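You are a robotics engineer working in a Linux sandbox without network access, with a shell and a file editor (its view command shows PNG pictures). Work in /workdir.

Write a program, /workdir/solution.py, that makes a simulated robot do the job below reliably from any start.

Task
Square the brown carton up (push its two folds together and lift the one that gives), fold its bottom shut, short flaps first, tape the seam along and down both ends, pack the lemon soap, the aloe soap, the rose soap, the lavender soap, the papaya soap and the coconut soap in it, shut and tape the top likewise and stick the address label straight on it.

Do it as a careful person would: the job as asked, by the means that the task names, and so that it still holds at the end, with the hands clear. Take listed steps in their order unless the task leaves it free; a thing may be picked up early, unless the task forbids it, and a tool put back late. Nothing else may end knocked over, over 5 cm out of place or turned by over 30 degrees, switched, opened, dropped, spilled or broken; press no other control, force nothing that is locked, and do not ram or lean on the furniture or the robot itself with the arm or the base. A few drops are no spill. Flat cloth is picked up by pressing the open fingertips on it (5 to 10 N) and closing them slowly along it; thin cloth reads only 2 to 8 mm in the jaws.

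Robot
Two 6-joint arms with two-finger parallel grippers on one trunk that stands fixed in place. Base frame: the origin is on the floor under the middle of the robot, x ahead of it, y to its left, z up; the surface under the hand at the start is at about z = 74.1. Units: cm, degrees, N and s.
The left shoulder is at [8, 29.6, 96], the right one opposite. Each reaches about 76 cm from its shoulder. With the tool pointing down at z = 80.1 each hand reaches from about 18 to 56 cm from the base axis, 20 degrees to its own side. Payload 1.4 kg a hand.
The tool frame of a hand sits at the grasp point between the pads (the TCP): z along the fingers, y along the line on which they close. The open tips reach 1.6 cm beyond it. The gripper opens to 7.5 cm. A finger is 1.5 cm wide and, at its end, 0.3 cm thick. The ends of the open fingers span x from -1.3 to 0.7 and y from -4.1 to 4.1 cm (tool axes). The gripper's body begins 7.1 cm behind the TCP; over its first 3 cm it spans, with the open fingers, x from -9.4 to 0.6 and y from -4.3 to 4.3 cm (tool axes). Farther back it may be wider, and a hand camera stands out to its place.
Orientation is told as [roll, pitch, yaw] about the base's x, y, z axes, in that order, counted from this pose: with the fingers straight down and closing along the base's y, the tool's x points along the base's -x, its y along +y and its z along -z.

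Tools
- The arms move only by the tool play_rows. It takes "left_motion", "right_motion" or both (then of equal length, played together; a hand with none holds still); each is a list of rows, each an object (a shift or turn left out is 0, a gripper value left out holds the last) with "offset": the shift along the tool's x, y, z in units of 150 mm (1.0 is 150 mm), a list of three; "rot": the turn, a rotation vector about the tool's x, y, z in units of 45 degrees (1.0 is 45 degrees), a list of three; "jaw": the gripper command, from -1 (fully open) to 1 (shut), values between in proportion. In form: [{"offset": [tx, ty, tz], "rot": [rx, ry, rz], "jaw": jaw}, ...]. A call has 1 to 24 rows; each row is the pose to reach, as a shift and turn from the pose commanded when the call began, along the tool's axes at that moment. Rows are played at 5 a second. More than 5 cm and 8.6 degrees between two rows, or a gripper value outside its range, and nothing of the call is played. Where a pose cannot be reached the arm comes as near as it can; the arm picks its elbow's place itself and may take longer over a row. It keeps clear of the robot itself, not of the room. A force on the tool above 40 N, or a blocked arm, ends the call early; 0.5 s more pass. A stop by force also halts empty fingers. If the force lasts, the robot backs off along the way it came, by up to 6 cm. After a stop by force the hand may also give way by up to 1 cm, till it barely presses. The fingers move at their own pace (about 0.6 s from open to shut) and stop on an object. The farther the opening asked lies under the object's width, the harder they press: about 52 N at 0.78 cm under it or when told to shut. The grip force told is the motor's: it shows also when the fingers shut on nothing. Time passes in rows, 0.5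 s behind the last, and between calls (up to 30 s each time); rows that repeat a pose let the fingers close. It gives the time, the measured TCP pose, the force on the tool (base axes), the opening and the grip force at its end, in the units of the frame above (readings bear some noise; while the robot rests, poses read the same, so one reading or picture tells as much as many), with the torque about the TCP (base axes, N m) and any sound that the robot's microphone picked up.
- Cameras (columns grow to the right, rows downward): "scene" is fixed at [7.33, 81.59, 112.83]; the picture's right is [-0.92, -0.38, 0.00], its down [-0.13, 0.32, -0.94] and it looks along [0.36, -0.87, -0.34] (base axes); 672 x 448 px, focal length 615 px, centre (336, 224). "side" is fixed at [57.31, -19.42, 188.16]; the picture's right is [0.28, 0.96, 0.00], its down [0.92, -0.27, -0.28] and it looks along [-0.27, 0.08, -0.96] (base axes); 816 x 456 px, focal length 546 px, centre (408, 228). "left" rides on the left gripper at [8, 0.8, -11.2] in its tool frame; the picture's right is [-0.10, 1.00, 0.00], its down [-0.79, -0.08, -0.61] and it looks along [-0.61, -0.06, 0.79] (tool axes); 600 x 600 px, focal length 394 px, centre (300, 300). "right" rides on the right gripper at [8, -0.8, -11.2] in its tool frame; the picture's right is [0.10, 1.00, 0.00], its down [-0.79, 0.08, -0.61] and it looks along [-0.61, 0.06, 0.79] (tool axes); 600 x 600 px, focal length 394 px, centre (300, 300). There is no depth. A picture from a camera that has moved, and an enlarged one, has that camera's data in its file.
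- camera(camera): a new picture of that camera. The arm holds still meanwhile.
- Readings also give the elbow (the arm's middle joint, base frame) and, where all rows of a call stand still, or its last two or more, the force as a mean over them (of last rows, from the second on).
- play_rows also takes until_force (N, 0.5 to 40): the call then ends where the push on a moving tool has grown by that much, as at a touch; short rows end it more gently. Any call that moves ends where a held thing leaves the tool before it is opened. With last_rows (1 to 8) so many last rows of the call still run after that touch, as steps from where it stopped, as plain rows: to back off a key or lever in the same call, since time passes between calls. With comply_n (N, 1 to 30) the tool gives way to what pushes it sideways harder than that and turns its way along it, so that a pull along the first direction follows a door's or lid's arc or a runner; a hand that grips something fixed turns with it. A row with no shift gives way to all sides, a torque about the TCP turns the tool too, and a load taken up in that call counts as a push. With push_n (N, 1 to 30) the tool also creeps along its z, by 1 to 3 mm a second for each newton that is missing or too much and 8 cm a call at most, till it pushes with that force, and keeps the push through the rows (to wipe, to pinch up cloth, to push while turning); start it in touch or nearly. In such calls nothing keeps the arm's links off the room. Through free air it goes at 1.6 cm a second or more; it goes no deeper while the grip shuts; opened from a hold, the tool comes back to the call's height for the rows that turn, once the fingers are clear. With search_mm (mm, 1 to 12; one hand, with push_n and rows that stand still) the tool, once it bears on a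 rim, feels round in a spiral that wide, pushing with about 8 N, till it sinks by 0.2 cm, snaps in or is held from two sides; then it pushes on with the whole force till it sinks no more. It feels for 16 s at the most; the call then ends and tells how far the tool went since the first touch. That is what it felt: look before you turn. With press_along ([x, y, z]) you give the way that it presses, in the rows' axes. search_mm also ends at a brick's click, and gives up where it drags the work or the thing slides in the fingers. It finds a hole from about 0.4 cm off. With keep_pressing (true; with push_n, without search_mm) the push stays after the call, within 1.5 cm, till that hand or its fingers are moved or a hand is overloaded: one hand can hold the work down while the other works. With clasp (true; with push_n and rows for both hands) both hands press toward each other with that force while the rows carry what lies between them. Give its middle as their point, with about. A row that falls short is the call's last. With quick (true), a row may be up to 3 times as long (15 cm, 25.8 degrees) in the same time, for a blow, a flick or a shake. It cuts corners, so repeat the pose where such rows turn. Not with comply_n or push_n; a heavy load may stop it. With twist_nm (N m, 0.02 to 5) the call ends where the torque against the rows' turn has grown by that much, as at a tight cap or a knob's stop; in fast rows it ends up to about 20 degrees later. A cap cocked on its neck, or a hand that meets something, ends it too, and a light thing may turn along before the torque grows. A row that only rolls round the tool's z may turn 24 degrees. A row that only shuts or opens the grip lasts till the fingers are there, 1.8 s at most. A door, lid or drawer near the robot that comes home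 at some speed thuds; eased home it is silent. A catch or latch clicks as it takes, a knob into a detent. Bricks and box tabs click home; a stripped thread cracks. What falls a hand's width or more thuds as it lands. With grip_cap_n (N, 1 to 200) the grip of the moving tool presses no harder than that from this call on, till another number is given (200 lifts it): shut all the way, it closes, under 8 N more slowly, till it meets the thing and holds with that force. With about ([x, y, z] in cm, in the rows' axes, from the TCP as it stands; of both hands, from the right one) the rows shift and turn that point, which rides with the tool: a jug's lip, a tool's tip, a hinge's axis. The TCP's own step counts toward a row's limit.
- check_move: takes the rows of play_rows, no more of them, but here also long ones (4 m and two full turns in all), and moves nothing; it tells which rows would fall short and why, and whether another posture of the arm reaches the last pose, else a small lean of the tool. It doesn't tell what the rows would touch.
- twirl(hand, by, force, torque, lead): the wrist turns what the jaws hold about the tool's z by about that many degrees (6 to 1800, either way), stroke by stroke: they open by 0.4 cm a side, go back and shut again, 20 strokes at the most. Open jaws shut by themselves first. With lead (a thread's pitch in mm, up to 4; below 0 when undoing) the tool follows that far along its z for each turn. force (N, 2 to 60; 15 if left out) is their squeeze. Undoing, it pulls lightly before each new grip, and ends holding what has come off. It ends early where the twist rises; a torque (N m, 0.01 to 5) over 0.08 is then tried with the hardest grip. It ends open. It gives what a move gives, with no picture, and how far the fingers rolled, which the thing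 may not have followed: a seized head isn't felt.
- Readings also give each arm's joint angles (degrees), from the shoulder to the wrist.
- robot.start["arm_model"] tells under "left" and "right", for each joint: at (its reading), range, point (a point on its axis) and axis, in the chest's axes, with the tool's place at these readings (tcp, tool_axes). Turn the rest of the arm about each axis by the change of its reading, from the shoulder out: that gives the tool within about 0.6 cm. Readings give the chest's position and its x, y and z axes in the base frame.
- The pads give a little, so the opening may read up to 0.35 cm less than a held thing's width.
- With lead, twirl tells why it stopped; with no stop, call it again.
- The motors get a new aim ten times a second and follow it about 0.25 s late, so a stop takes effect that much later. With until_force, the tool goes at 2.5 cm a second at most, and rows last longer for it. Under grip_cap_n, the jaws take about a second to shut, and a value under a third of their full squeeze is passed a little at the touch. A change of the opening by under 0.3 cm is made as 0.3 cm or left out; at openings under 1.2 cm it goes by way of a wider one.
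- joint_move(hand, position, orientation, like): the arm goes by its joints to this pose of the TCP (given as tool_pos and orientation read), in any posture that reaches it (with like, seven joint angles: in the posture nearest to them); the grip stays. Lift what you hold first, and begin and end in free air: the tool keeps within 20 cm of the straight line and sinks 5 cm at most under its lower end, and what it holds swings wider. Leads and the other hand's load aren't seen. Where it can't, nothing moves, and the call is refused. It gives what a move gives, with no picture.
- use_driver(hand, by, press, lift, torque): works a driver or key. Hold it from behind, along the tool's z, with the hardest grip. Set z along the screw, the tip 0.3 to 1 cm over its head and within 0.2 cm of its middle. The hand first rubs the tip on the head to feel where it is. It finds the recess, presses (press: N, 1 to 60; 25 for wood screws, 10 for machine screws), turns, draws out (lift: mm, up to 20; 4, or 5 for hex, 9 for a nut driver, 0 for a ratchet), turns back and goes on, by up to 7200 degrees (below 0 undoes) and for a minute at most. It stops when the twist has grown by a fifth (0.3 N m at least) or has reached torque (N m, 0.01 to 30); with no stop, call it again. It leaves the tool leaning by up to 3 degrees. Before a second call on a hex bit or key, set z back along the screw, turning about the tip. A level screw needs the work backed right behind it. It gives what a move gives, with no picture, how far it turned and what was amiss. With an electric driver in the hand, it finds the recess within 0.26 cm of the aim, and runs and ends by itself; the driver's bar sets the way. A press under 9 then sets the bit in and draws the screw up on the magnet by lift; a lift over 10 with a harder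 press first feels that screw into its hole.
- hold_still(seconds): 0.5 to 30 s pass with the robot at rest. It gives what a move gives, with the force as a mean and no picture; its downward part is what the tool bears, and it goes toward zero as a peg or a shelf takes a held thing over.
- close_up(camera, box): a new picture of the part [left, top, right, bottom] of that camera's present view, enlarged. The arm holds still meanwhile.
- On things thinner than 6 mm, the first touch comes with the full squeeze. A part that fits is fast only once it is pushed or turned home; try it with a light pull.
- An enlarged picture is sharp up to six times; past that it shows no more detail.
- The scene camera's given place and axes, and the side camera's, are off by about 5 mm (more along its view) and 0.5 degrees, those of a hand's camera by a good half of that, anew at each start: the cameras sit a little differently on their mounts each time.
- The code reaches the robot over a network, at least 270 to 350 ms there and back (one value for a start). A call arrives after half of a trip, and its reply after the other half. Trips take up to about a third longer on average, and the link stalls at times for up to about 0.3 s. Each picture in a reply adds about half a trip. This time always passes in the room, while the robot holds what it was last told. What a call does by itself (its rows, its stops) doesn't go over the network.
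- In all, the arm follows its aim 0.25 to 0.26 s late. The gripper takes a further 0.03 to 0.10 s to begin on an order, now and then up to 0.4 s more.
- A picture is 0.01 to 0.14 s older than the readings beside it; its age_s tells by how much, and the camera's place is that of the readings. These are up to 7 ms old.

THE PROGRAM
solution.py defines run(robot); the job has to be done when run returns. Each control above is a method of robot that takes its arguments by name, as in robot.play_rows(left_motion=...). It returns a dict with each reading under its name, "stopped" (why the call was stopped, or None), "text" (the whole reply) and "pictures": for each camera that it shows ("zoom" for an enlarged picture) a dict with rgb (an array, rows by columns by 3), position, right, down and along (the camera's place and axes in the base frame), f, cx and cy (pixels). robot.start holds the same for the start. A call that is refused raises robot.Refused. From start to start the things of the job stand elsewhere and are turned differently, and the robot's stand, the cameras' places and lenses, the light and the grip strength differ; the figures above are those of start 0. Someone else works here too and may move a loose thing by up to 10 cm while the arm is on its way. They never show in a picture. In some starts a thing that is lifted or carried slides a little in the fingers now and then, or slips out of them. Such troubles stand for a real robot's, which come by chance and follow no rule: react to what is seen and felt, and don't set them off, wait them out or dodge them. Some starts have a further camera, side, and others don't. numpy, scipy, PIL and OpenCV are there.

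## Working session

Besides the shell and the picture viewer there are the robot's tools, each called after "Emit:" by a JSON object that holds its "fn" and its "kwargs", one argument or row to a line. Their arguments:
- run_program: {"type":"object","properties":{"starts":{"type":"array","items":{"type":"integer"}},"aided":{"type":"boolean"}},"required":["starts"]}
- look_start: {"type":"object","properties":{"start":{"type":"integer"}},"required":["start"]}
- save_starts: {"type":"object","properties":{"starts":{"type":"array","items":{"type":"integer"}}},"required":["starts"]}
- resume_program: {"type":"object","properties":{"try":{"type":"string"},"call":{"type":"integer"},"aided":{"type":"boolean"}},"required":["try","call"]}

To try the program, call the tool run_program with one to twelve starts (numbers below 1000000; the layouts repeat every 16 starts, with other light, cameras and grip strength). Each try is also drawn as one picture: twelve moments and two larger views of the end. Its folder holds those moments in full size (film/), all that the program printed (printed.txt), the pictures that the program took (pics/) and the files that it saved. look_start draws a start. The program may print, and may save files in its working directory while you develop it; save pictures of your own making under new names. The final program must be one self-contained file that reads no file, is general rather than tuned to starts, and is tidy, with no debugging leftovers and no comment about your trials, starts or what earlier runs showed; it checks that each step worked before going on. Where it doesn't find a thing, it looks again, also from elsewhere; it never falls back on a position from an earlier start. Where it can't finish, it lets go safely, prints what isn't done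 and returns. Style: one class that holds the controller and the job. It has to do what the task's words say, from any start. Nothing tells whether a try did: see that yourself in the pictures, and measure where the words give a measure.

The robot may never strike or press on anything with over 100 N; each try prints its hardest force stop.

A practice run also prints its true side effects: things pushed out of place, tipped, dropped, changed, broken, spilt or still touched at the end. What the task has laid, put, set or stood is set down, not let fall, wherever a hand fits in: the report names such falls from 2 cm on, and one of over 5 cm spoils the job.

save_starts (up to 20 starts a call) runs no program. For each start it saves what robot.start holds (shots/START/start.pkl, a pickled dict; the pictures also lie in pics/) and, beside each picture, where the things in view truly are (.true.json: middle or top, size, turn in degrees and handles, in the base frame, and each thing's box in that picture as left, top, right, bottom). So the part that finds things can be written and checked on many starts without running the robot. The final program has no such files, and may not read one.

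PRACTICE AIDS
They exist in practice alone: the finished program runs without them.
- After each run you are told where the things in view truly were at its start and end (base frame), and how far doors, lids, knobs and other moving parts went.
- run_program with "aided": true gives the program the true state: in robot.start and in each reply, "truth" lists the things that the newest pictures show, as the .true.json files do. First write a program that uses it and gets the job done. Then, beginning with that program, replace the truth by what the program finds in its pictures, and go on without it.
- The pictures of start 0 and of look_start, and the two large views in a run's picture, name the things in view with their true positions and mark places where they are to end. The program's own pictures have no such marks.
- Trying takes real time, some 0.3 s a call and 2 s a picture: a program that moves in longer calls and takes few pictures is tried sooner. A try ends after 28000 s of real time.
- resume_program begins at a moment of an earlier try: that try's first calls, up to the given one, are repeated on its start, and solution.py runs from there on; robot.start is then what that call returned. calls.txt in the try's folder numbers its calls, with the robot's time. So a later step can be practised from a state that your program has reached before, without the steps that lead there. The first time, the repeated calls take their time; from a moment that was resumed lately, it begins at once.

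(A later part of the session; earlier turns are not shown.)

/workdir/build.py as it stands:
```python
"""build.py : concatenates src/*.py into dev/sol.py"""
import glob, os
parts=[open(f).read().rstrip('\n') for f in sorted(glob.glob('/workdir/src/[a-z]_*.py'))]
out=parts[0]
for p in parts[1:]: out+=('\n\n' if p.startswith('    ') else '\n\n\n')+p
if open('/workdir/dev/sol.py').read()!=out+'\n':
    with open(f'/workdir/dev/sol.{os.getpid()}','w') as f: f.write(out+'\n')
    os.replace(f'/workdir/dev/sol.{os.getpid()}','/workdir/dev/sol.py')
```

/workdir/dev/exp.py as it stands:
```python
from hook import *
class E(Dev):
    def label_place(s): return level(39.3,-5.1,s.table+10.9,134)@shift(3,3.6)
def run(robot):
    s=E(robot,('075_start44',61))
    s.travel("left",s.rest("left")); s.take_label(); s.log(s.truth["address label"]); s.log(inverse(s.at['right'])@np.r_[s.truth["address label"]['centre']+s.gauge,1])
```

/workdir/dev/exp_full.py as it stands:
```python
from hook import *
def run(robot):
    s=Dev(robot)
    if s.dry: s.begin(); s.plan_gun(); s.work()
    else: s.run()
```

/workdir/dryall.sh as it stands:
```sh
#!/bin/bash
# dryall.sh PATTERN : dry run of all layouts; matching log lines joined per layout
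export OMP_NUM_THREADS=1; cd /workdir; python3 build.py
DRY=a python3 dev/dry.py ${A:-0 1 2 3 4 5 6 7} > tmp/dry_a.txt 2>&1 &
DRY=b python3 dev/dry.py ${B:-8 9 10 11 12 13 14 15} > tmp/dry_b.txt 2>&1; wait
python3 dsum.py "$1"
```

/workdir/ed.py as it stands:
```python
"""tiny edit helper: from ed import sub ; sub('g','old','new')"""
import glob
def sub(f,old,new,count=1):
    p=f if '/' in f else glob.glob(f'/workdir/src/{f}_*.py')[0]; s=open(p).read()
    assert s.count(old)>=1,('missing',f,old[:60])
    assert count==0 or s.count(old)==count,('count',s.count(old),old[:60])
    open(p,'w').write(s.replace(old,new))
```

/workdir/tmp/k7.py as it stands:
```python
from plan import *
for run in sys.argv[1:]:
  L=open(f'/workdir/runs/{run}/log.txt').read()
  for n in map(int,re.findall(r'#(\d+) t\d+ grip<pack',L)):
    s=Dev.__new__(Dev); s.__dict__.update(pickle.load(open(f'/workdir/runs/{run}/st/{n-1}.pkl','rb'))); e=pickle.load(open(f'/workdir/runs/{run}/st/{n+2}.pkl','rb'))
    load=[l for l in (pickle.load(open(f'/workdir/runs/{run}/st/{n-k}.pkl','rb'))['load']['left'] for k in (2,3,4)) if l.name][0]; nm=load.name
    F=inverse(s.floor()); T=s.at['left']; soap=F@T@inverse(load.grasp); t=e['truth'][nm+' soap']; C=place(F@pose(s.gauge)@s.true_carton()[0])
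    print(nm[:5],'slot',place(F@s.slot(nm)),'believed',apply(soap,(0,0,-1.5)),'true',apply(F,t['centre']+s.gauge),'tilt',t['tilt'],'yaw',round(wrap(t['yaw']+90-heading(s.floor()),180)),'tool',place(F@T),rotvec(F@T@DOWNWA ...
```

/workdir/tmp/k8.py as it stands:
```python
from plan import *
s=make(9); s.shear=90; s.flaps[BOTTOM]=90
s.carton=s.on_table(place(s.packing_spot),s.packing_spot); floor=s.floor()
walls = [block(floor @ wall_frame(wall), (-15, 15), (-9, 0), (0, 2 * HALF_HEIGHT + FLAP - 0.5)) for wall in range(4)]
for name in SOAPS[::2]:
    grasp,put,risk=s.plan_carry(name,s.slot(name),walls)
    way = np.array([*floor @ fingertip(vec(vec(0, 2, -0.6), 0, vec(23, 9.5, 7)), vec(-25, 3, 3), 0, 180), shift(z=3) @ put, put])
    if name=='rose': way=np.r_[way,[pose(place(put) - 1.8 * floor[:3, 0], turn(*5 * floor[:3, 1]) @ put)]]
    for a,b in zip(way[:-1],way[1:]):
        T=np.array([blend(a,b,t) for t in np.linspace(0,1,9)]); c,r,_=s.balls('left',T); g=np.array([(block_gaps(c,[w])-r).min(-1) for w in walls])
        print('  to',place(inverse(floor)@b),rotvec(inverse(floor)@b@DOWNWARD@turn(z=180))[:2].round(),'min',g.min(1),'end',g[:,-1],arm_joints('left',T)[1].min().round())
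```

```bash
cd /workdir && cat > tmp/e1.py <<'E'
import sys; sys.path.insert(0,'/workdir')
from ed import sub
sub('k','(0, 0.3, 2 * first[2])','(0, 0.7, 2 * first[2])')
E
python3 tmp/e1.py; python3 build.py; cd tmp; python3 k8.py; sed 's/turn(\*5 \* floor/turn(*0 * floor/' k8.py > k8b.py; python3 k8b.py | sed -n 6,12p; python3 k7.py ../runs/075_start40 2>&1 | tail -12; ls ../runs | tail -12
```

```text
carry lemon [-1.  18.5 -0.4 -0.9  3.4 -5.6] 3.3
  to [ 2.2  0.  11.1] [ 0. -3.] min [2.7 4.2 2.7 3.3] end [2.7 4.2 2.7 3.3] 23.0
  to [-0.4  0.   8.6] [ 0. -3.] min [2.7 2.8 2.7 0.2] end [2.7 2.8 2.7 0.2] 22.0
  to [-4.2 -2.9  6.2] [-6. 22.] min [0.4 0.4 2.7 0.2] end [0.4 0.4 4.9 0.4] 22.0
  to [-4.2 -2.9  3.2] [-6. 22.] min [0.4 0.4 4.9 0.4] end [0.4 0.4 4.9 0.4] 63.0
carry rose [ -2.4   4.4  -9.4  -0.9 -15.   -7.7] 10.2
  to [ 2.2  0.  11.1] [ 0. -3.] min [2.7 4.2 2.7 3.3] end [2.7 4.2 2.7 3.3] 23.0
  to [-0.4  0.   8.6] [ 0. -3.] min [2.7 2.8 2.7 0.2] end [2.7 2.8 2.7 0.2] 22.0
  to [ 4.8 -2.8  8.7] [ -8. -11.] min [0.7 2.4 2.7 0.2] end [0.7 2.6 4.8 2. ] 21.0
  to [ 4.8 -2.8  5.7] [ -8. -11.] min [ 0.7 -0.4  4.8 -0.4] end [ 0.7 -0.4  4.8 -0.4] 21.0
  to [ 3.  -2.8  5.7] [-8. -6.] min [ 0.7 -1.   4.8 -0.4] end [ 0.7 -1.   4.8  0.1] 26.0
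carry papaya [-2.4  2.  -0.2 -0.3 -4.2 -9.2] 2.3
  to [ 2.2  0.  11.1] [ 0. -3.] min [2.7 4.2 2.7 3.3] end [2.7 4.2 2.7 3.3] 23.0
  to [-0.4  0.   8.6] [ 0. -3.] min [2.7 2.8 2.7 0.2] end [2.7 2.8 2.7 0.2] 22.0
  to [ 0.1 -2.9  9.4] [-9. -2.] min [0.7 2.8 2.7 0.2] end [0.7 2.9 4.7 1. ] 22.0
  to [ 0.1 -2.9  6.4] [-9. -2.] min [0.7 0.8 4.7 0.7] end [0.7 0.8 4.7 0.7] 24.0
carry rose [ -2.4   4.4  -9.4  -0.9 -15.   -7.7] 10.2
  to [ 2.2  0.  11.1] [ 0. -3.] min [2.7 4.2 2.7 3.3] end [2.7 4.2 2.7 3.3] 23.0
  to [-0.4  0.   8.6] [ 0. -3.] min [2.7 2.8 2.7 0.2] end [2.7 2.8 2.7 0.2] 22.0
  to [ 4.8 -2.8  8.7] [ -8. -11.] min [0.7 2.4 2.7 0.2] end [0.7 2.6 4.8 2. ] 21.0
  to [ 4.8 -2.8  5.7] [ -8. -11.] min [ 0.7 -0.4  4.8 -0.4] end [ 0.7 -0.4  4.8 -0.4] 21.0
  to [ 3.  -2.8  5.7] [ -8. -11.] min [ 0.7 -0.4  4.8 -1.4] end [ 0.7  0.2  4.8 -1.4] 22.0
carry papaya [-2.4  2.  -0.2 -0.3 -4.2 -9.2] 2.3
lemon slot [-5.8 -3.3  1.5] believed [-6.3 -3.5  1.9] true [-6.  -3.3  1.4] tilt 0 yaw 0 tool [-3.8 -3.3  3. ] [-9. 17.] F [-1.  2. -1.] C [0.1 0. ]
aloe slot [-5.7  3.3  1.6] believed [-6.4  3.3  1.9] true [-6.2  3.3  1.4] tilt 0 yaw -1 tool [-3.7  3.1  3. ] [10. 15.] F [-1.  1. -1.] C [0.2 0.1]
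rose slot [ 3.5 -3.3  2.2] believed [ 2.6 -3.3  3.3] true [ 2.8 -3.3  1.4] tilt 4 yaw 0 tool [ 0.2 -3.   5.3] [-8.  2.] F [-0.  2.  5.] C [0.2 0.1]
laven slot [3.6 3.3 2.2] believed [2.4 3.2 3.5] true [2.5 3.5 1.4] tilt 5 yaw 1 tool [5.1 3.  5.6] [  9. -11.] F [ 1. -1.  2.] C [0.1 0.1]
papay slot [-1.8 -3.3  4.6] believed [-1.8 -3.3  5.5] true [-1.8 -3.6  4.2] tilt 0 yaw 0 tool [-1.  -3.1  6.6] [-11.   1.] F [-2.  2. -1.] C [0.1 0.1]
cocon slot [-1.8  3.3  4.6] believed [-1.7  3.4  5.2] true [-1.9  3.1  4.2] tilt 0 yaw 2 tool [-0.9  3.1  6.3] [11.  1.] F [-2.  2. -2.] C [0.  0.1]
074_start21
075_start40
075_start44
075_start45
075_start46
076_start45
077_start45
078_start44
079_start44
080_start44
081_start44
082_start44
```

```bash
cd /workdir && cp dev/exp_full.py dev/exp.py && sed -i 's/(0, 0.7, 2 \* first/(0, 0.6, 2 * first/' src/k_soaps.py && time ./dryall.sh 9 2>&1 | cut -c1-330
```

```text
0: !a0.2 carry-rose=12 carry-laven=14 !a0.5
1: !a0.2 carry-rose=9 carry-laven=10 !a0.4
2: !a0.2 touch-left=9 clasp-right=32 carry-rose=11 carry-laven=9 !a0.4
3: !a0.2 clasp-right=10 carry-rose=9 carry-laven=9 !a0.3
4: !a0.3 touch-left=9 carry-rose=14 carry-laven=11 !a0.5
5: !a0.2 carry-rose=11 carry-laven=10 !a0.4
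6: !a0.2 touch-left=9 carry-rose=9 !a0.4
7: !a0.2 carry-rose=10 carry-laven=10 !a0.4
8: !a0.2 carry-rose=36 carry-laven=32 carry-papay=82 carry-cocon=65 fold-right-3=9 !a0.4
9: !a0.2 carry-rose=11 carry-laven=10 !a0.4
10: !a0.2 carry-rose=12 carry-laven=12 !a0.5
11: !a0.2 carry-rose=12 carry-laven=11 !a0.4
12: !a0.2 clasp-right=28 clasp-right=24 clasp-right=22 clasp-right=20 clasp-right=25 clasp-right=10 carry-rose=15 carry-laven=10 fold-right-3=18 !a0.5
13: !a0.2 clasp-left=18 carry-rose=11 carry-laven=11 !a0.5
14: !a0.2 clasp-right=30 fold-right-3=14 !a0.4
15: !a0.2 touch-left=10 !a0.4
real	5m32.775s
user	9m43.515s
sys	1m2.201s
```

```bash
cd /workdir && cat src/g_square.py src/h_flaps.py
```

```text
    # Squaring up

    def free_spot(self, wish, pointing_at, reach=60):
        """A frame on the table, near a wished x and y and in the left arm's reach, where the carton has room with its length toward a point."""
        outline = vec(*np.meshgrid(np.linspace(-11.5, 11.5, 5), np.linspace(-8.5, 8.5, 3)), 0.6).reshape(-1, 3)

        def spot(x, y):
            return level(x, y, self.table, atan2d(pointing_at[1] - y, pointing_at[0] - x))

        def cost(x, y):
            points = apply(spot(x, y), outline)
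            crowding = np.maximum(3 - block_gaps(points, self.room()), 0).max(-1)
            overhang = np.maximum(-2.5 - apply(inverse(self.frame("table edge")), points)[..., 0], 0).max(-1)
            return crowding**2 + overhang**2 + ((norm(vec(x, y) - wish) / 5)**2 + np.maximum(np.hypot(x - 6, y - 30) - reach, 0)**2)[:, 0]

        return spot(*search(cost, [(25, 55), (-30, 20)])[0])

    def choose_station(self):
        """Where the carton is to stand for the work on it. For taping, its seam has to point ahead of the left shoulder."""
        self.station = self.free_spot((40, -9.5), (11, 24))
        self.packing_spot = self.free_spot((34, 0), (6, 30), 41.5)

    def rolled(self, angle, spot, count=10):
        """The carton's poses as it is rolled about its length, on the table, and brought to a spot."""
        first, swivel = self.bulk_middle(self.carton), wrap(heading(spot) - heading(self.carton), 180)
        return np.array([self.on_table(mix(first, place(spot), share), turn(z=swivel * share) @ self.carton @ turn(x=angle * share))
                         for share in np.linspace(0, 1, count)])

    def make_room(self):
        """Two fingertips slide the flat carton away from the trunk, if it lies too near to be opened and taken."""
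        middle = self.ground() @ shift(y=-WIDTH / 2)
        outline = vec(*np.meshgrid(np.linspace(-13, 13, 7), np.linspace(-19.5, 19.5, 7)), 0.6).reshape(-1, 3)

        def cost(x, y, yaw):
            points = apply(level(x, y, self.table, yaw), outline)
            crowding = np.maximum(3 - block_gaps(points, self.room()), 0).max(-1)
            return 4 * crowding**2 + ((vec(x - 45, y - place(self.station)[1], yaw + 8)[:, 0] / vec(4, 12, 15))**2).sum(-1)

        x, y, _ = place(middle)
        (far, y, yaw), _ = search(cost, [(x, x + 15), (y - 6, y + 6), (-20, 20)])
        self.log('room', vec(x, far, y, yaw))
        if min(far, 43) < x + 2.5:
            return
        goal = level(far, y, self.table, yaw)
        stances = {hand: self.plan_touch(hand, apply(np.array([middle, goal]), (0, 12 * SIDE[hand], 1.5)), -6 * Z, self.rest(OTHER[hand]))
                   for hand in SIDE}

        def tips(frame, height, force=(0, 0, 0)):
            return {hand: pressing(hand, pose(apply(frame, (0, 12 * SIDE[hand], height))) @ stances[hand], force) for hand in SIDE}

        for hand, tool in tips(middle, 4).items():
            self.travel(hand, tool)
        self.move(tips(middle, 0.8, -6 * Z), step=0.6)
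        self.move(tips(goal, 0.8, vec(2, 0, -6)), step=0.8, rest=2)
        self.move({hand: shift(z=vec(0, 5)) @ self.at[hand] for hand in SIDE})
        self.carton = goal @ inverse(middle) @ self.carton
        self.look_at_carton()

    @staticmethod
    def opening_arc(shears, slide):
        """Each fingertip's place, lean and force while the lying carton opens and slides right, and how far it has slid."""
        def by(*pairs):
            return np.interp(shears, *zip(*pairs))

        slid, radius = by((50, 0), (95, slide)), by((45, WIDTH), (90, WIDTH - 2.5))
        force = by((15, 24), (35, 9), (50, 5), (90, 3.5), (115, 5))
        left = vec(0, LENGTH / 2 + by((60, 0.35), (115, 1.2)) - slid, by((35, 0), (50, 1.2)))
        right = vec(0, -LENGTH / 2 - 0.5 - slid - radius * cosd(shears), radius * sind(shears) + by((60, -0.7), (120, 0.6)))
        return {"left": (left, by((70, -28), (112, -52)), vec(0, -force, by((20, -6), (45, 0)))),
                "right": (right, by((25, -8), (90, 22)), vec(0, force, by((90, 0), (115, -3))))}, slid

    def open_tube(self):
        """Pushes the carton's two folds together and lifts the right one. If it gives, the walls are bent past square."""
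        if self.shear < 10:
            self.make_room()
        ground, leans = self.ground(), {}
        slide = np.clip(place(ground)[1] - place(self.station)[1] + 2, 6, 12)
        self.opening.update(left=0, right=0)

        def tip(hand, point, sideways, force=(0, 0, 0), lean=None):
            tool = ground @ pose(point, turn(x=sideways)) @ fingertip((0, 0, 0), leans[hand] if lean is None else lean, 0, 0)
            return pressing(hand, tool, force @ ground[:3, :3].T) if np.any(force) else tool

        def follow(first, last):
            arc = self.opening_arc(np.linspace(first, last, int(abs(last - first) / 5) + 2), slide)[0]
            self.move({hand: tip(hand, *arc[hand]) for hand in SIDE}, step=1.5)

        shears = np.linspace(2, 112, 8)
        arc, slid = self.opening_arc(shears, slide)
        panels = list(carton_blocks(lying(ground @ shift(y=-slid), shears), shears, self.flaps).values())
        for hand in SIDE:
            (leans[hand],), risk = search(lambda lean: np.abs(lean[:, 0] - 10) / 20 + self.risk(
                hand, tip(hand, *arc[hand][:2], lean=lean), ROBOT_BLOCKS, self.room() + panels, self.rest(OTHER[hand]), 1), [(-15, 35)], 40, 3)
            self.log('arc', hand, round(leans[hand]), round(risk, 1))
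        folds = {"left": (LENGTH / 2 + 0.3, -28, 6), "right": (-LENGTH / 2 - WIDTH - 0.3, -8, 2)}

        def at_folds(gap, height, squeeze=0, lean_on=0):
            return {hand: tip(hand, (0, y + gap * SIDE[hand], height), sideways, vec(0, -squeeze * SIDE[hand], -lean_on * down))
                    for hand, (y, sideways, down) in folds.items()}

        for hand, tool in at_folds(1.4, 10).items():
            self.travel(hand, tool)
        self.check_carton(SIDE)
        ground = self.ground()
        self.move(at_folds(1.4, 2.5))
        self.move(at_folds(1.4, -0.3, 0, 0.8), step=0.5)
        self.move(at_folds(0, 0, 4, 1), step=0.8)
        if self.shear < 10:
            self.move(at_folds(0, 0, 24, 1), step=0.8, bend=3)
            self.move({"right": tip("right", (0, folds["right"][0], 3), vec(-12, 10, -8), 24 * Y)}, step=0.8, bend=2.5)
            self.shot('scene', tag='pop')
        follow(12 if self.shear < 10 else 30, 45)
        gave = self.resisted("right", ground[:3, 1]) > 2.2
        self.log('gave', self.resisted("right", ground[:3, 1]), self.resisted("left", -ground[:3, 1]))
        if gave:
            follow(50, 112)
            self.shot('scene', tag='held')
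            self.wait(4)
            ground, slide, self.shear = ground @ shift(y=-slide), 0, 58.0
            self.carton = lying(ground, self.shear)
            follow(105, 70)
        arc = self.opening_arc(60 if gave else 45, 0)[0]
        self.move({hand: tip(hand, point + vec(0, vec(2, 3, 3) * SIDE[hand], vec(1, 2, 8)), sideways)
                   for hand, (point, sideways, _) in arc.items()}, step=1.5)

    def stand_up(self):
        """The left hand takes the lying carton by its uppermost bottom flap and stands it on its top flaps."""
        cartons = self.rolled(90, self.station, 13)
        cartons = shift(z=np.interp(range(13), [0, 2, 10, 12], [0, 1.5, 1.5, 0])) @ cartons
        share = np.linspace(0, 1, 13)

        def way(along, lean, flip, slant):
            bends = mix(slant, np.maximum(0.55 * slant - 10, 0), share)
            tools = cartons @ flap_frame(BACK, BOTTOM, -bends, self.shear) @ pinch(along, lean, flip)
            edgewise = cartons[0] @ flap_frame(BACK, BOTTOM, 0, self.shear) @ pinch(along, lean, flip) @ shift(z=vec(-6, 0))
            return pose(apply(edgewise, TIP), tools[..., :1, :, :]) @ pose(-TIP), tools

        def cost(*values):
            entry, tools = way(*values)
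            self.opening["left"] = 6
            risk = self.risk("left", entry, self.room(), self.panels(), self.rest("right"), 1.5)
            self.opening["left"] = 0
            risk += self.risk("left", tools[:, ::3], self.room(), panels, self.rest("right"))
            return risk + ((vec(*values)[:, 0] / vec(8, 60, 99, 25))**2).sum(-1)

        panels = [part for name, part in carton_blocks(cartons[::3], self.shear, self.flaps).items() if name != (BOTTOM, BACK)]
        values, risk = search(cost, [(-8, 8), (-70, 70), (-1, 1), (0, 45)])
        self.log('stand', values, round(risk, 1))
        entry, tools = way(*values)
        self.travel("right", self.rest("right"))
        self.travel("left", entry[0], 6)
        self.check_carton(["left"])
        self.steer({"left": entry})
        self.opening["left"] = 0
        self.move({"left": tools[0]}, step=0.6, rest=3)
        self.shot('scene', tag='grip')
        if not self.holds("left", BOARD):
            raise RuntimeError("the fingers missed the flap")
        self.carton, self.doubts = cartons[-1], [self.carton]
        self.move({"left": tools[:11]})
        self.move({"left": tools[11:]}, step=0.8)
        self.shot('scene', tag='stands')
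        if not self.holds("left", BOARD):
            raise RuntimeError("the flap has slipped out of the fingers")
        self.doubts = []
        self.square_walls()

    def square_walls(self):
        """Both hands hold the standing carton by its flaps and shear it so far past square that it springs back to it."""
        if not self.holds("left", BOARD):
            grasp = self.plan_pinch("left", BACK, self.carton, np.array([self.shear, 90, 135]), np.zeros(3))
            self.take_flap("left", BACK, grasp)
        self.look_at_carton(["right"], (6, 6, 0, 20, 20, 60))
        beyond = 142 if self.shear < 90 else 90 - 2.5 * (self.shear - 90)
        shears = np.r_[np.linspace(self.shear, beyond, 13), np.linspace(beyond, 90, 7)]
        goal = self.rolled(0, self.station)[-1]
        cartons = np.array([blend(self.carton, goal, min(step / 8, 1)) for step in range(len(shears))])

        def frames(wall):
            return cartons @ flap_frame(wall, BOTTOM, mix(self.flaps[BOTTOM, wall], 0, np.arange(len(shears)) / 3), shears)

        ways = {"left": frames(BACK) @ inverse(frames(BACK)[0]) @ self.at["left"]}
        grasp = self.plan_pinch("right", RIGHT, cartons[::4], shears[::4], 0 * shears[::4], ways["left"][::4])
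        self.take_flap("right", RIGHT, grasp)
        ways["right"] = frames(RIGHT) @ grasp
        self.move({hand: way[:13] for hand, way in ways.items()})
        self.shot('side', tag='sheared')
        self.wait(6)
        self.move({hand: way[13:] for hand, way in ways.items()})
        self.carton, self.shear = goal, 90.0
        for hand in SIDE:
            self.leave_flap(hand)
    # Flaps

    def plan_pinch(self, hand, wall, cartons, shears, angles, other=None):
        """The best grip on an upper flap, in the flap's frame, for taking it through these states."""
        self.opening[hand] = 0
        flaps, end = self.flaps.tolist(), self.upper()
        flaps[end][wall] = angles
        panels = [part for name, part in carton_blocks(cartons, shears, flaps).items() if name != (end, wall)]
        frames = cartons @ flap_frame(wall, end, angles, shears)
        other = self.rest(OTHER[hand])[None] if other is None else other

        def cost(*values):
            return (self.risk(hand, frames @ pinch(*values), self.room(), panels, other) + np.abs(values[1][:, 0]) / 60
                    + self.risk(hand, frames[[0, -1]] @ pinch(*values) @ shift(z=-6), self.room(), other=other[[0, -1]]))

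        values, risk = search(cost, [(2.5 - half_span(wall), half_span(wall) - 2.5), (-78, 78), (-1, 1)])
        self.log('pinch', hand, wall, self.why(hand, frames @ pinch(*values), other, panels), values, round(risk, 1))
        return pinch(*values)

    def take_flap(self, hand, wall, grasp):
        tool = self.carton @ flap_frame(wall, self.upper(), self.flaps[self.upper(), wall], self.shear) @ grasp
        self.travel(hand, tool @ shift(z=-6), 4)
        self.check_carton([hand])
        self.steer({hand: tool @ shift(z=vec(-5, 0))})
        self.grip(hand, 0)
        if not self.holds(hand, BOARD):
            raise RuntimeError("the fingers missed the flap")

    def leave_flap(self, hand):
        self.aim[hand] = self.at[hand]
        self.grip(hand, 4)
        self.move({hand: self.aim[hand] @ shift(z=-6.5)})

    def drag(self, spot):
        """The left hand draws the open carton to a spot by the nearer long flap."""
        cartons, wall = self.rolled(0, spot, 4), min(LONG, key=lambda wall: place(self.carton @ wall_frame(wall))[0])
        angles = np.full(4, self.flaps[self.upper(), wall])
        grasp = self.plan_pinch("left", wall, cartons, self.shear, angles)
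        self.travel("right", self.rest("right"))
        self.take_flap("left", wall, grasp)
        tools = cartons @ flap_frame(wall, self.upper(), angles, self.shear) @ grasp
        self.move({"left": tools}, step=1.0, bend=3)
        self.settle({"left": tools[-1]}, tries=1)
        self.carton = cartons[-1]
        self.leave_flap("left")

    def start_flap(self, hand, wall):
        self.travel(OTHER[hand], self.rest(OTHER[hand]))
        self.twist_flap(hand, wall, 55)

    def twist_flap(self, hand, wall, angle):
        """Twists an upper flap inward. A push on a crease that is still stiff would only shear or shove the carton."""
        end = self.upper()
        bends = np.linspace(self.flaps[end, wall], angle, 10)
        grasp = self.plan_pinch(hand, wall, self.carton, self.shear, bends[::3], self.at[OTHER[hand]][None])
        self.take_flap(hand, wall, grasp)
        tools = self.carton @ flap_frame(wall, end, bends, self.shear) @ grasp
        self.move({hand: tools}, bend=5)
        self.settle({hand: tools[-1]}, within=0.5, tries=1)
        self.shot('scene', tag='twisted')
        self.wait(3)
        self.move({hand: tools[:4:-1]})
        self.flaps[end, wall] = 0.55 * angle
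        self.leave_flap(hand)

    def share_out(self, walls):
        """Which hand takes which of two opposite walls."""
        leftward = [place(self.carton @ wall_frame(wall))[1] for wall in walls]
        return {"right": walls[np.argmin(leftward)], "left": walls[np.argmax(leftward)]}

    def plan_fold(self, hand, end, wall, angle, alongs, other, keep_out=()):
        """How a fingertip, somewhere between two places along a flap, bends it to an angle."""
        self.opening[hand] = 0
        rest, share = self.flaps[end, wall], np.linspace(0, 1, 10)
        angles = np.r_[rest - 12, np.linspace(rest - 18, angle, 9)]
        frames = self.carton @ flap_frame(wall, end, angles, self.shear)
        faces, radius = frames[:, :3, 1], np.r_[10, np.interp(angles[1:], [45, 90], [5.6, 5.2])]
        moment = np.clip(0.07 * (angles - rest), 0, np.interp(angles, [0, 150], [1.7, 3])) * half_span(wall)
        forces = (moment / radius)[:, None] * faces
        flaps = self.flaps.tolist()
        flaps[end][wall] = np.maximum(angles, max(rest, 35))
        panels = carton_blocks(self.carton, self.shear, flaps)
        touched = [panels.pop((end, wall)), panels.pop((end, (wall + 2) % 4)), panels.pop(wall)]
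        blocks = [*self.room(), *panels.values(), *keep_out]

        def way(along, *values):
            lean_x, lean_y, yaw = (mix(first, first + change, share) for first, change in zip(values[:3], values[3:]))
            return fingertip(apply(frames, vec(along, -BOARD - 0.3, radius)), lean_x, lean_y, outward(hand, place(self.carton)) + yaw)

        def leaving(tools):
            return shift(z=3) @ tools[..., 6, :, :] @ shift(z=-3)

        def cost(*values):
            tools = way(*values)
            strained = np.maximum(6 - arm_joints(hand, np.array([pressing(hand, tools[:, -1], forces[-1]), leaving(tools)]))[1].min(0), 0)
            glancing = np.maximum(np.interp(angles, [-20, 60], [-0.65, 0.35]) - (tools[..., :3, 2] * faces).sum(-1), 0).max(-1)
            return (self.risk(hand, tools, blocks, touched, other, 1.5) + 20 * glancing + (strained / 3)**2
                    + norm(vec(*values[4:]))[:, 0] / 30 + ((vec(*values[:3])[:, 0] / vec(8, 50, 50))**2).sum(-1))

        values, risk = search(cost, [alongs] + [(-size, size) for size in (45, 45, 105, 30, 30, 15)])
        self.log('fold', hand, wall, values, round(risk, 1))
        tools = way(*values)
        return SimpleNamespace(end=end, wall=wall, angles=angles, along=values[0], tools=tools,
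                               aims=pressing(hand, tools, forces), back=[*tools[:5:-1], leaving(tools)])

    def plan_pair(self, end, walls, angles, alongs, keep_out=()):
        """How both hands bend two opposite flaps, in line with each other so that the carton stays put."""
        walls = self.share_out(walls)
        across = half_span(walls["right"] + 1)
        for_left = block(self.carton @ flap_frame(walls["right"], end, 0, self.shear), (-4, 4), (across + 1, across + 9), (0, 22))
        right = self.plan_fold("right", end, walls["right"], angles["right"], alongs, self.rest("left"), [for_left, *keep_out])
        left = self.plan_fold("left", end, walls["left"], angles["left"], (-right.along,) * 2, right.tools)
        return {"right": right, "left": left}

    def fold(self, plans, seconds):
        for hand, plan in plans.items():
            self.travel(hand, plan.tools[0])
        self.check_carton(plans)
        self.steer({hand: plan.tools[1:] for hand, plan in plans.items()}, {hand: plan.aims[1:] for hand, plan in plans.items()},
                   within=0.8, most=6)
        self.shot('scene', tag='bent')
        self.wait(seconds)
        for plan in plans.values():
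            self.flaps[plan.end, plan.wall] = plan.angles[-1]

    def unfold(self, plans):
        """Lets bent flaps spring back as far as they will, and lifts the fingers off them."""
        self.move({hand: plan.back for hand, plan in plans.items()})
        for plan in plans.values():
            self.flaps[plan.end, plan.wall] = 0.6 * plan.angles[-1]

    def crease(self, walls, angle, seconds):
        plans = self.plan_pair(self.upper(), walls, dict.fromkeys(SIDE, angle), (4 - half_span(walls[0]), half_span(walls[0]) - 4))
        self.fold(plans, seconds)
        self.unfold(plans)

    def tuck_top(self):
        """Folds the short top flaps in, and a long one over them.

        The right flap meets the soaps before it is bent enough to stay, so it is held down meanwhile.
        """
        walls = self.share_out(LONG)
        long_flap = self.carton @ flap_frame(walls["left"], TOP, 0)
        sweep = block(long_flap, (-LENGTH / 2, LENGTH / 2), (0, FLAP - 1), (0, FLAP - 1))
        away = -np.sign(apply(inverse(self.carton @ flap_frame(self.share_out(SHORT)["right"], TOP, 0)), place(long_flap))[0])
        plans = self.plan_pair(TOP, SHORT, {"left": 158, "right": 114}, sorted(away * vec(2.5, 4.5)), [sweep])
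        self.fold(plans, 15)
        self.move({"right": pressing("right", plans["right"].tools[-1], -12 * Z)}, step=1)
        self.unfold({"left": plans["left"]})
        self.shot('side', tag='short')
        self.twist_flap("left", walls["left"], 62)
        self.unfold({"right": plans["right"]})
```

```bash
cd /workdir && cat src/i_tape.py src/j_turn.py src/l_label.py
```

```text
    # Taping

    def plan_gun(self):
        """How to lay the gun on its board so that the hand can take it facing the butt, as taping needs."""
        home, board = self.frame("gun"), self.furniture["tool board"]
        around = [*self.room("gun", "tool board"), block(self.station, (-16, 12), (-13, 13), (0, 18))]
        self.opening["right"] = 5

        def laid(x, y, yaw):
            return home @ level(x, y, 0, yaw)

        def cost(x, y, yaw, lean):
            gun, lifts = laid(x, y, yaw), shift(z=vec(0, 8))
            risk = sum(self.risk("right", lifts @ tools, ROBOT_BLOCKS + self.furniture["label"], other=self.rest("left"), clear=1.5)
                       for tools in (home @ gun_grasp(lean), gun @ gun_grasp(lean), gun @ TAPING_GRASP))
            points = np.concatenate([apply(laid(x * share, y * share, yaw * share), GUN_BALLS[:, :3]) for share in (0.5, 1)], -2)
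            crowding = np.maximum(1.5 + np.tile(GUN_BALLS[:, 3], 2) - block_gaps(points, around), 0).max(-1)
            feet = apply(gun, ROLL + vec((0, 0, -5), (3, -3, 0), -3.3))
            overhang = np.maximum(block_gaps(feet, board), 0).max(-1)
            return risk + 2 * crowding**2 + 4 * overhang**2 + ((vec(x, y, yaw, lean - 15)[:, 0] / vec(12, 15, 120, 25))**2).sum(-1)

        values, risk = search(cost, [(-8, 10), (-20, 4), (20, 110), (0, 30)])
        self.log('gun', values, round(risk, 1))
        self.gun_home, self.gun_ready, self.carrying_grasp = home, laid(*values[:3]), gun_grasp(values[3])

    def take_gun(self, grasp):
        self.pick_up("right", "gun", grasp, HANDLE_WIDTH, GUN_BALLS, GUN_WEIGHT)

    def shift_gun(self, goal):
        self.take_gun(self.carrying_grasp)
        self.set_down("right", goal)

    def seam(self):
        """A frame in the middle of the shut upper flaps' outside: x along the seam to the left, z up."""
        frame = self.carton @ turn(y=180 * (self.carton[2, 2] < 0)) @ shift(z=HALF_HEIGHT + BOARD)
        return frame @ turn(z=180 * (frame[1, 0] < 0))

    def rolling(self, track):
        """The tool's poses for a track of the roller."""
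        along, up, slope = np.array(track, float).T[:3]
        return self.seam() @ shift(along, 0, up) @ turn(y=180 - slope) @ turn(x=-90) @ pose(-ROLLER) @ self.load["right"].grasp

    def roll(self, track, holder):
        """Runs the roller along a track while the left hand holds the carton down. Gives what was heard."""
        self.heard = ""
        forward, upward = np.array(track, float).T[3:]
        ahead, weight = forward[:, None] * self.seam()[:3, 0], 17 - 0.6 * SOAP_WEIGHT * len(self.packed)
        self.move({"right": pressing("right", self.rolling(track), ahead + upward[:, None] * Z, apply(inverse(self.load["right"].grasp), ROLLER)),
                   "left": pressing("left", holder, -0.6 * ahead - weight * Z)}, step=0.7, bend=4)
        self.gun_log(track)
        return self.heard

    def round_edge(self, track, holder):
        """Takes the roller round an edge of the carton point by point, since the tape holds it back."""
        for point in track:
            self.roll([point], holder)
            self.settle({"right": self.rolling([point])[0]}, within=0.6, most=4)
            self.gun_log([point])

    def check_roller(self, track):
        roller = apply(inverse(self.seam()) @ self.at["right"] @ inverse(self.load["right"].grasp), ROLLER)
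        if norm(roller[::2] - track[-1][:2]) > 3.5:
            raise RuntimeError("the roller has left its track")

    def tape(self, end):
        """Presses the long flaps shut and tapes up the right end, along the seam and down the left end."""
        self.take_gun(TAPING_GRASP)
        self.move({"right": shift(z=12) @ self.aim["right"]}, step=1.5)

        def holder():
            return self.seam() @ fingertip((4, 0, 0.5), -45, 0, 180)

        self.travel("left", shift(z=8) @ holder(), WIDE_OPEN)
        self.check_carton(["left"])
        self.settle({"left": shift(z=8) @ holder()})
        self.move({"left": [shift(z=3) @ holder(), pressing("left", holder(), -15 * Z)]}, step=1.2)
        self.flaps[end] = 90
        self.check_carton(["left"], 3)
        start = self.rolling(ONSET)[0]
        self.travel("right", shift(z=10) @ start)
        self.move({"right": start}, step=1.5)
        self.settle({"right": start})
        self.gun_log(ONSET[:1])
        if "rip" not in self.roll(ONSET, holder()):
            raise RuntimeError("the tape doesn't catch")
        self.round_edge(OVER_THE_EDGE, holder())
        self.roll(ONTO_THE_SEAM, holder())
        self.check_roller(ONTO_THE_SEAM)
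        self.move({"left": [holder(), shift(z=4) @ holder() @ shift(z=-3)]})
        spot = apply(self.seam(), (7, -5.2, 0))
        holder = pose(spot) @ self.plan_touch("left", spot, 5 * self.seam()[:3, 0] - 17 * Z, self.rolling([*ALONG_THE_SEAM, *PAST_THE_EDGE, CUTS[0]]))
        self.travel("left", shift(z=3) @ holder)
        self.settle({"left": shift(z=3) @ holder})
        self.move({"left": [holder, pressing("left", holder, -12 * Z)]}, step=1)
        self.roll(ALONG_THE_SEAM, holder)
        self.round_edge(PAST_THE_EDGE, holder)
        self.roll(DOWN_THE_END, holder)
        self.check_roller(DOWN_THE_END)
        if not any("snap" in self.roll([cut], holder) for cut in CUTS):
            raise RuntimeError("the tape isn't cut")
        self.roll(LIFT_OFF[:1], holder)
        self.move({"left": [holder, shift(z=2) @ holder @ shift(z=-1.5)]}, step=1)
        self.travel("left", self.rest("left"))
        self.move({"right": self.rolling(LIFT_OFF)}, step=1.5)
        self.carry_to("right", self.gun_ready)
        self.look_at_carton()
        if self.flaps[end, LONG].min() < 84:
            raise RuntimeError("the tape doesn't hold the flaps")
        self.flaps[end] = 90
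        self.taped.append(end)
    # Turning the taped carton over

    @cached_property
    def rolling_spot(self):
        """Where the hands have the most room for rolling the carton over."""
        def risk(spot):
            cartons = np.array([self.on_table(place(spot), spot @ turn(x=angle)) for angle in range(180, 361, 45)])
            return sum(self.plan_clasp(hand, wall, quarter)[1]
                       for hand, wall in (("left", LEFT), ("right", RIGHT)) for quarter in (cartons[:3], cartons[2:]))

        return min((self.free_spot((x, y), (x, 100)) for x in (39, 42) for y in (-4, 0, 4)), key=risk)

    def plan_clasp(self, hand, wall, cartons):
        """A hand's pose on an end wall, in the carton's frame, for carrying it through these poses, and its risk."""
        self.opening[hand] = 0
        panels = list(carton_blocks(cartons, 90, self.flaps).values())
        gaps = np.r_[3, np.zeros(len(cartons) - 2), 3]

        def grasp(phase, lean, flip):
            return (wall_frame(wall) @ shift(0, -BOARD - 0.2, 1) @ turn(y=phase) @ turn(x=lean - 90)
                    @ turn(z=180 * (flip > 0)) @ pose(-TIP))

        def cost(*values):
            tools = cartons @ pose(-gaps[:, None] * wall_frame(wall)[:3, 1]) @ grasp(*values)
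            return self.risk(hand, tools, self.room() + [self.top()], panels, self.rest(OTHER[hand])) + np.abs(values[1][:, 0] - 45) / 30

        values, risk = search(cost, [(-180, 180), (15, 65), (-1, 1)])
        self.log('clasp', hand, self.why(hand, cartons @ pose(-gaps[:, None] * wall_frame(wall)[:3, 1]) @ grasp(*values), self.rest(OTHER[hand])[None], panels), values, round(risk, 1))
        return grasp(*values), risk

    def roll_over(self, angle, force=7):
        """Both hands clasp the carton by its ends, roll it about its length and set it down where both reach well."""
        cartons = self.rolled(angle, self.rolling_spot)
        cartons = np.array([cartons[0], *(shift(z=1.8) @ cartons), cartons[-1]])
        walls = self.share_out(SHORT)
        grasps = {hand: self.plan_clasp(hand, wall, cartons)[0] for hand, wall in walls.items()}
        inward = {hand: (cartons @ wall_frame(wall))[:, :3, 1] for hand, wall in walls.items()}

        def beside(index, gap):
            return {hand: pose(-gap * inward[hand][index]) @ cartons[index] @ grasps[hand] for hand in SIDE}

        for hand, tool in beside(0, 3).items():
            self.travel(hand, tool)
        self.check_carton(SIDE)
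        self.move(beside(0, 1.2))
        self.settle(beside(0, 1.2))
        aims = {hand: pressing(hand, cartons @ grasps[hand], force * inward[hand]) for hand in SIDE}
        self.move({hand: way[0] for hand, way in aims.items()}, step=0.7)
        self.carton, self.doubts = cartons[-1], [self.carton]
        self.move({hand: way[1:-1] for hand, way in aims.items()}, step=1.5, bend=4)
        self.shot('scene', tag='over')
        self.move({hand: shift(z=-0.7) @ way[-1] for hand, way in aims.items()}, step=0.7)
        self.move(beside(-1, 3), step=1)
    # The label

    def label_place(self):
        """On the near top flap, along the seam."""
        return self.seam() @ shift(3, 3.6)

    def laying(self, along, up):
        """The right tool's pose for holding the label over its place."""
        return self.label_place() @ label_grip(along, up, 32, self.label_aside)

    def take_label(self):
        """Bends up the end that sticks out of the feeder, pinches it and draws the label off."""
        def peeling(pitch, aside):
            along = vec(-4, -2, 0, 0, -3, -7, -7) + 2.3 * (1 - cosd(pitch)) * vec(0, 0, 0.8, 1, 1, 1, 1)
            up = vec(0.6, 0.3, 0.2, 0, 0.5, 5, 12) + 2.3 * sind(pitch) * vec(0, 0, 0, 1, 1, 0, 0)
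            return self.frame("label") @ label_grip(along, up, pitch + vec(0, 0, 0, 0, 0, 5, 10), aside)

        def cost(pitch, aside):
            self.label_aside = aside
            tools = np.concatenate([peeling(pitch, aside), self.laying(vec(2, 0, -4), vec(10, 1, 2))], 1)
            return self.risk("right", tools, self.room("label") + [self.top()], other=self.rest("left")) + (pitch + aside)[:, 0] / 20

        self.travel("right", self.viewpoint("right", place(self.frame("label")), 24, (-20, 0)), 3.5)
        self.check_thing("label", "right")
        values, risk = search(cost, [(22, 55), (0, 45)], 60, 4)
        self.log('label', values, round(risk, 1))
        tools, self.label_aside = peeling(*values), values[1]
        self.travel("right", tools[0])
        self.steer({"right": tools[:4]}, step=0.6)
        self.grip("right", 0)
        self.move({"right": tools[4:]}, step=0.6)
        self.take_up("right", "label", label_grip(0, 0, *values), HANGING_LABEL, 0)
        self.shot('scene', place(self.at["right"]), 12, 'label')
        self.shot('right', tag='label')

    def lay_label(self):
        """Lets the label's free end down on its place; the left hand presses it on, and the right lets go."""
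        goal = self.label_place()
        self.travel("right", self.laying(2.2, 10))
        self.load["right"] = NO_LOAD
        stance = self.plan_touch("left", apply(goal, [(9, 0, 5), (0, 0, 0), (-4, -2, 2)]), -6 * Z, self.laying(vec(2, 0, -8), vec(10, 1, 8)))

        def dab(*spots):
            for spot in spots:
                tool = pose(apply(goal, (*spot, 0))) @ stance
                self.move({"left": [shift(z=2) @ self.at["left"], shift(z=2) @ tool, pressing("left", tool, -6 * Z)]}, step=1)

        self.travel("left", pose(apply(goal, (9, 0, 5))) @ stance)
        self.check_carton(["left"])
        self.settle({"right": self.laying(2.2, 10)})
        self.shot('right', tag='label')
        self.steer({"right": self.laying(vec(2.2, 1.7, 0.6, 0), vec(8, 5, 3, 0.8))}, step=0.8)
        dab((4, 0), (0, 0))
        self.grip("right", 1.3)
        self.move({"right": self.laying(-4, 1.5)}, step=0.5)
        self.move({"right": self.laying(-4, 4)})
        self.travel("right", self.rest("right"))
        dab((-4, 2), (-4, -2), (4, -2), (4, 2))
        self.move({"left": shift(z=4) @ self.at["left"]})
        self.shot('scene', place(goal), 12, 'label')

    def stick_label(self):
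        if self.load["right"] is NO_LOAD:
            self.take_label()
        self.lay_label()
        self.look_at_carton()
        goal = self.label_place()
        self.seek("label", [self.see(hand) for hand in SIDE], (*place(goal), heading(goal)), (8, 8, 0.3, 40))
        self.labelled = True
        if abs(wrap(self.found["label"][3] - heading(goal))) > 6:
            print("The label is on, but crooked.")
```

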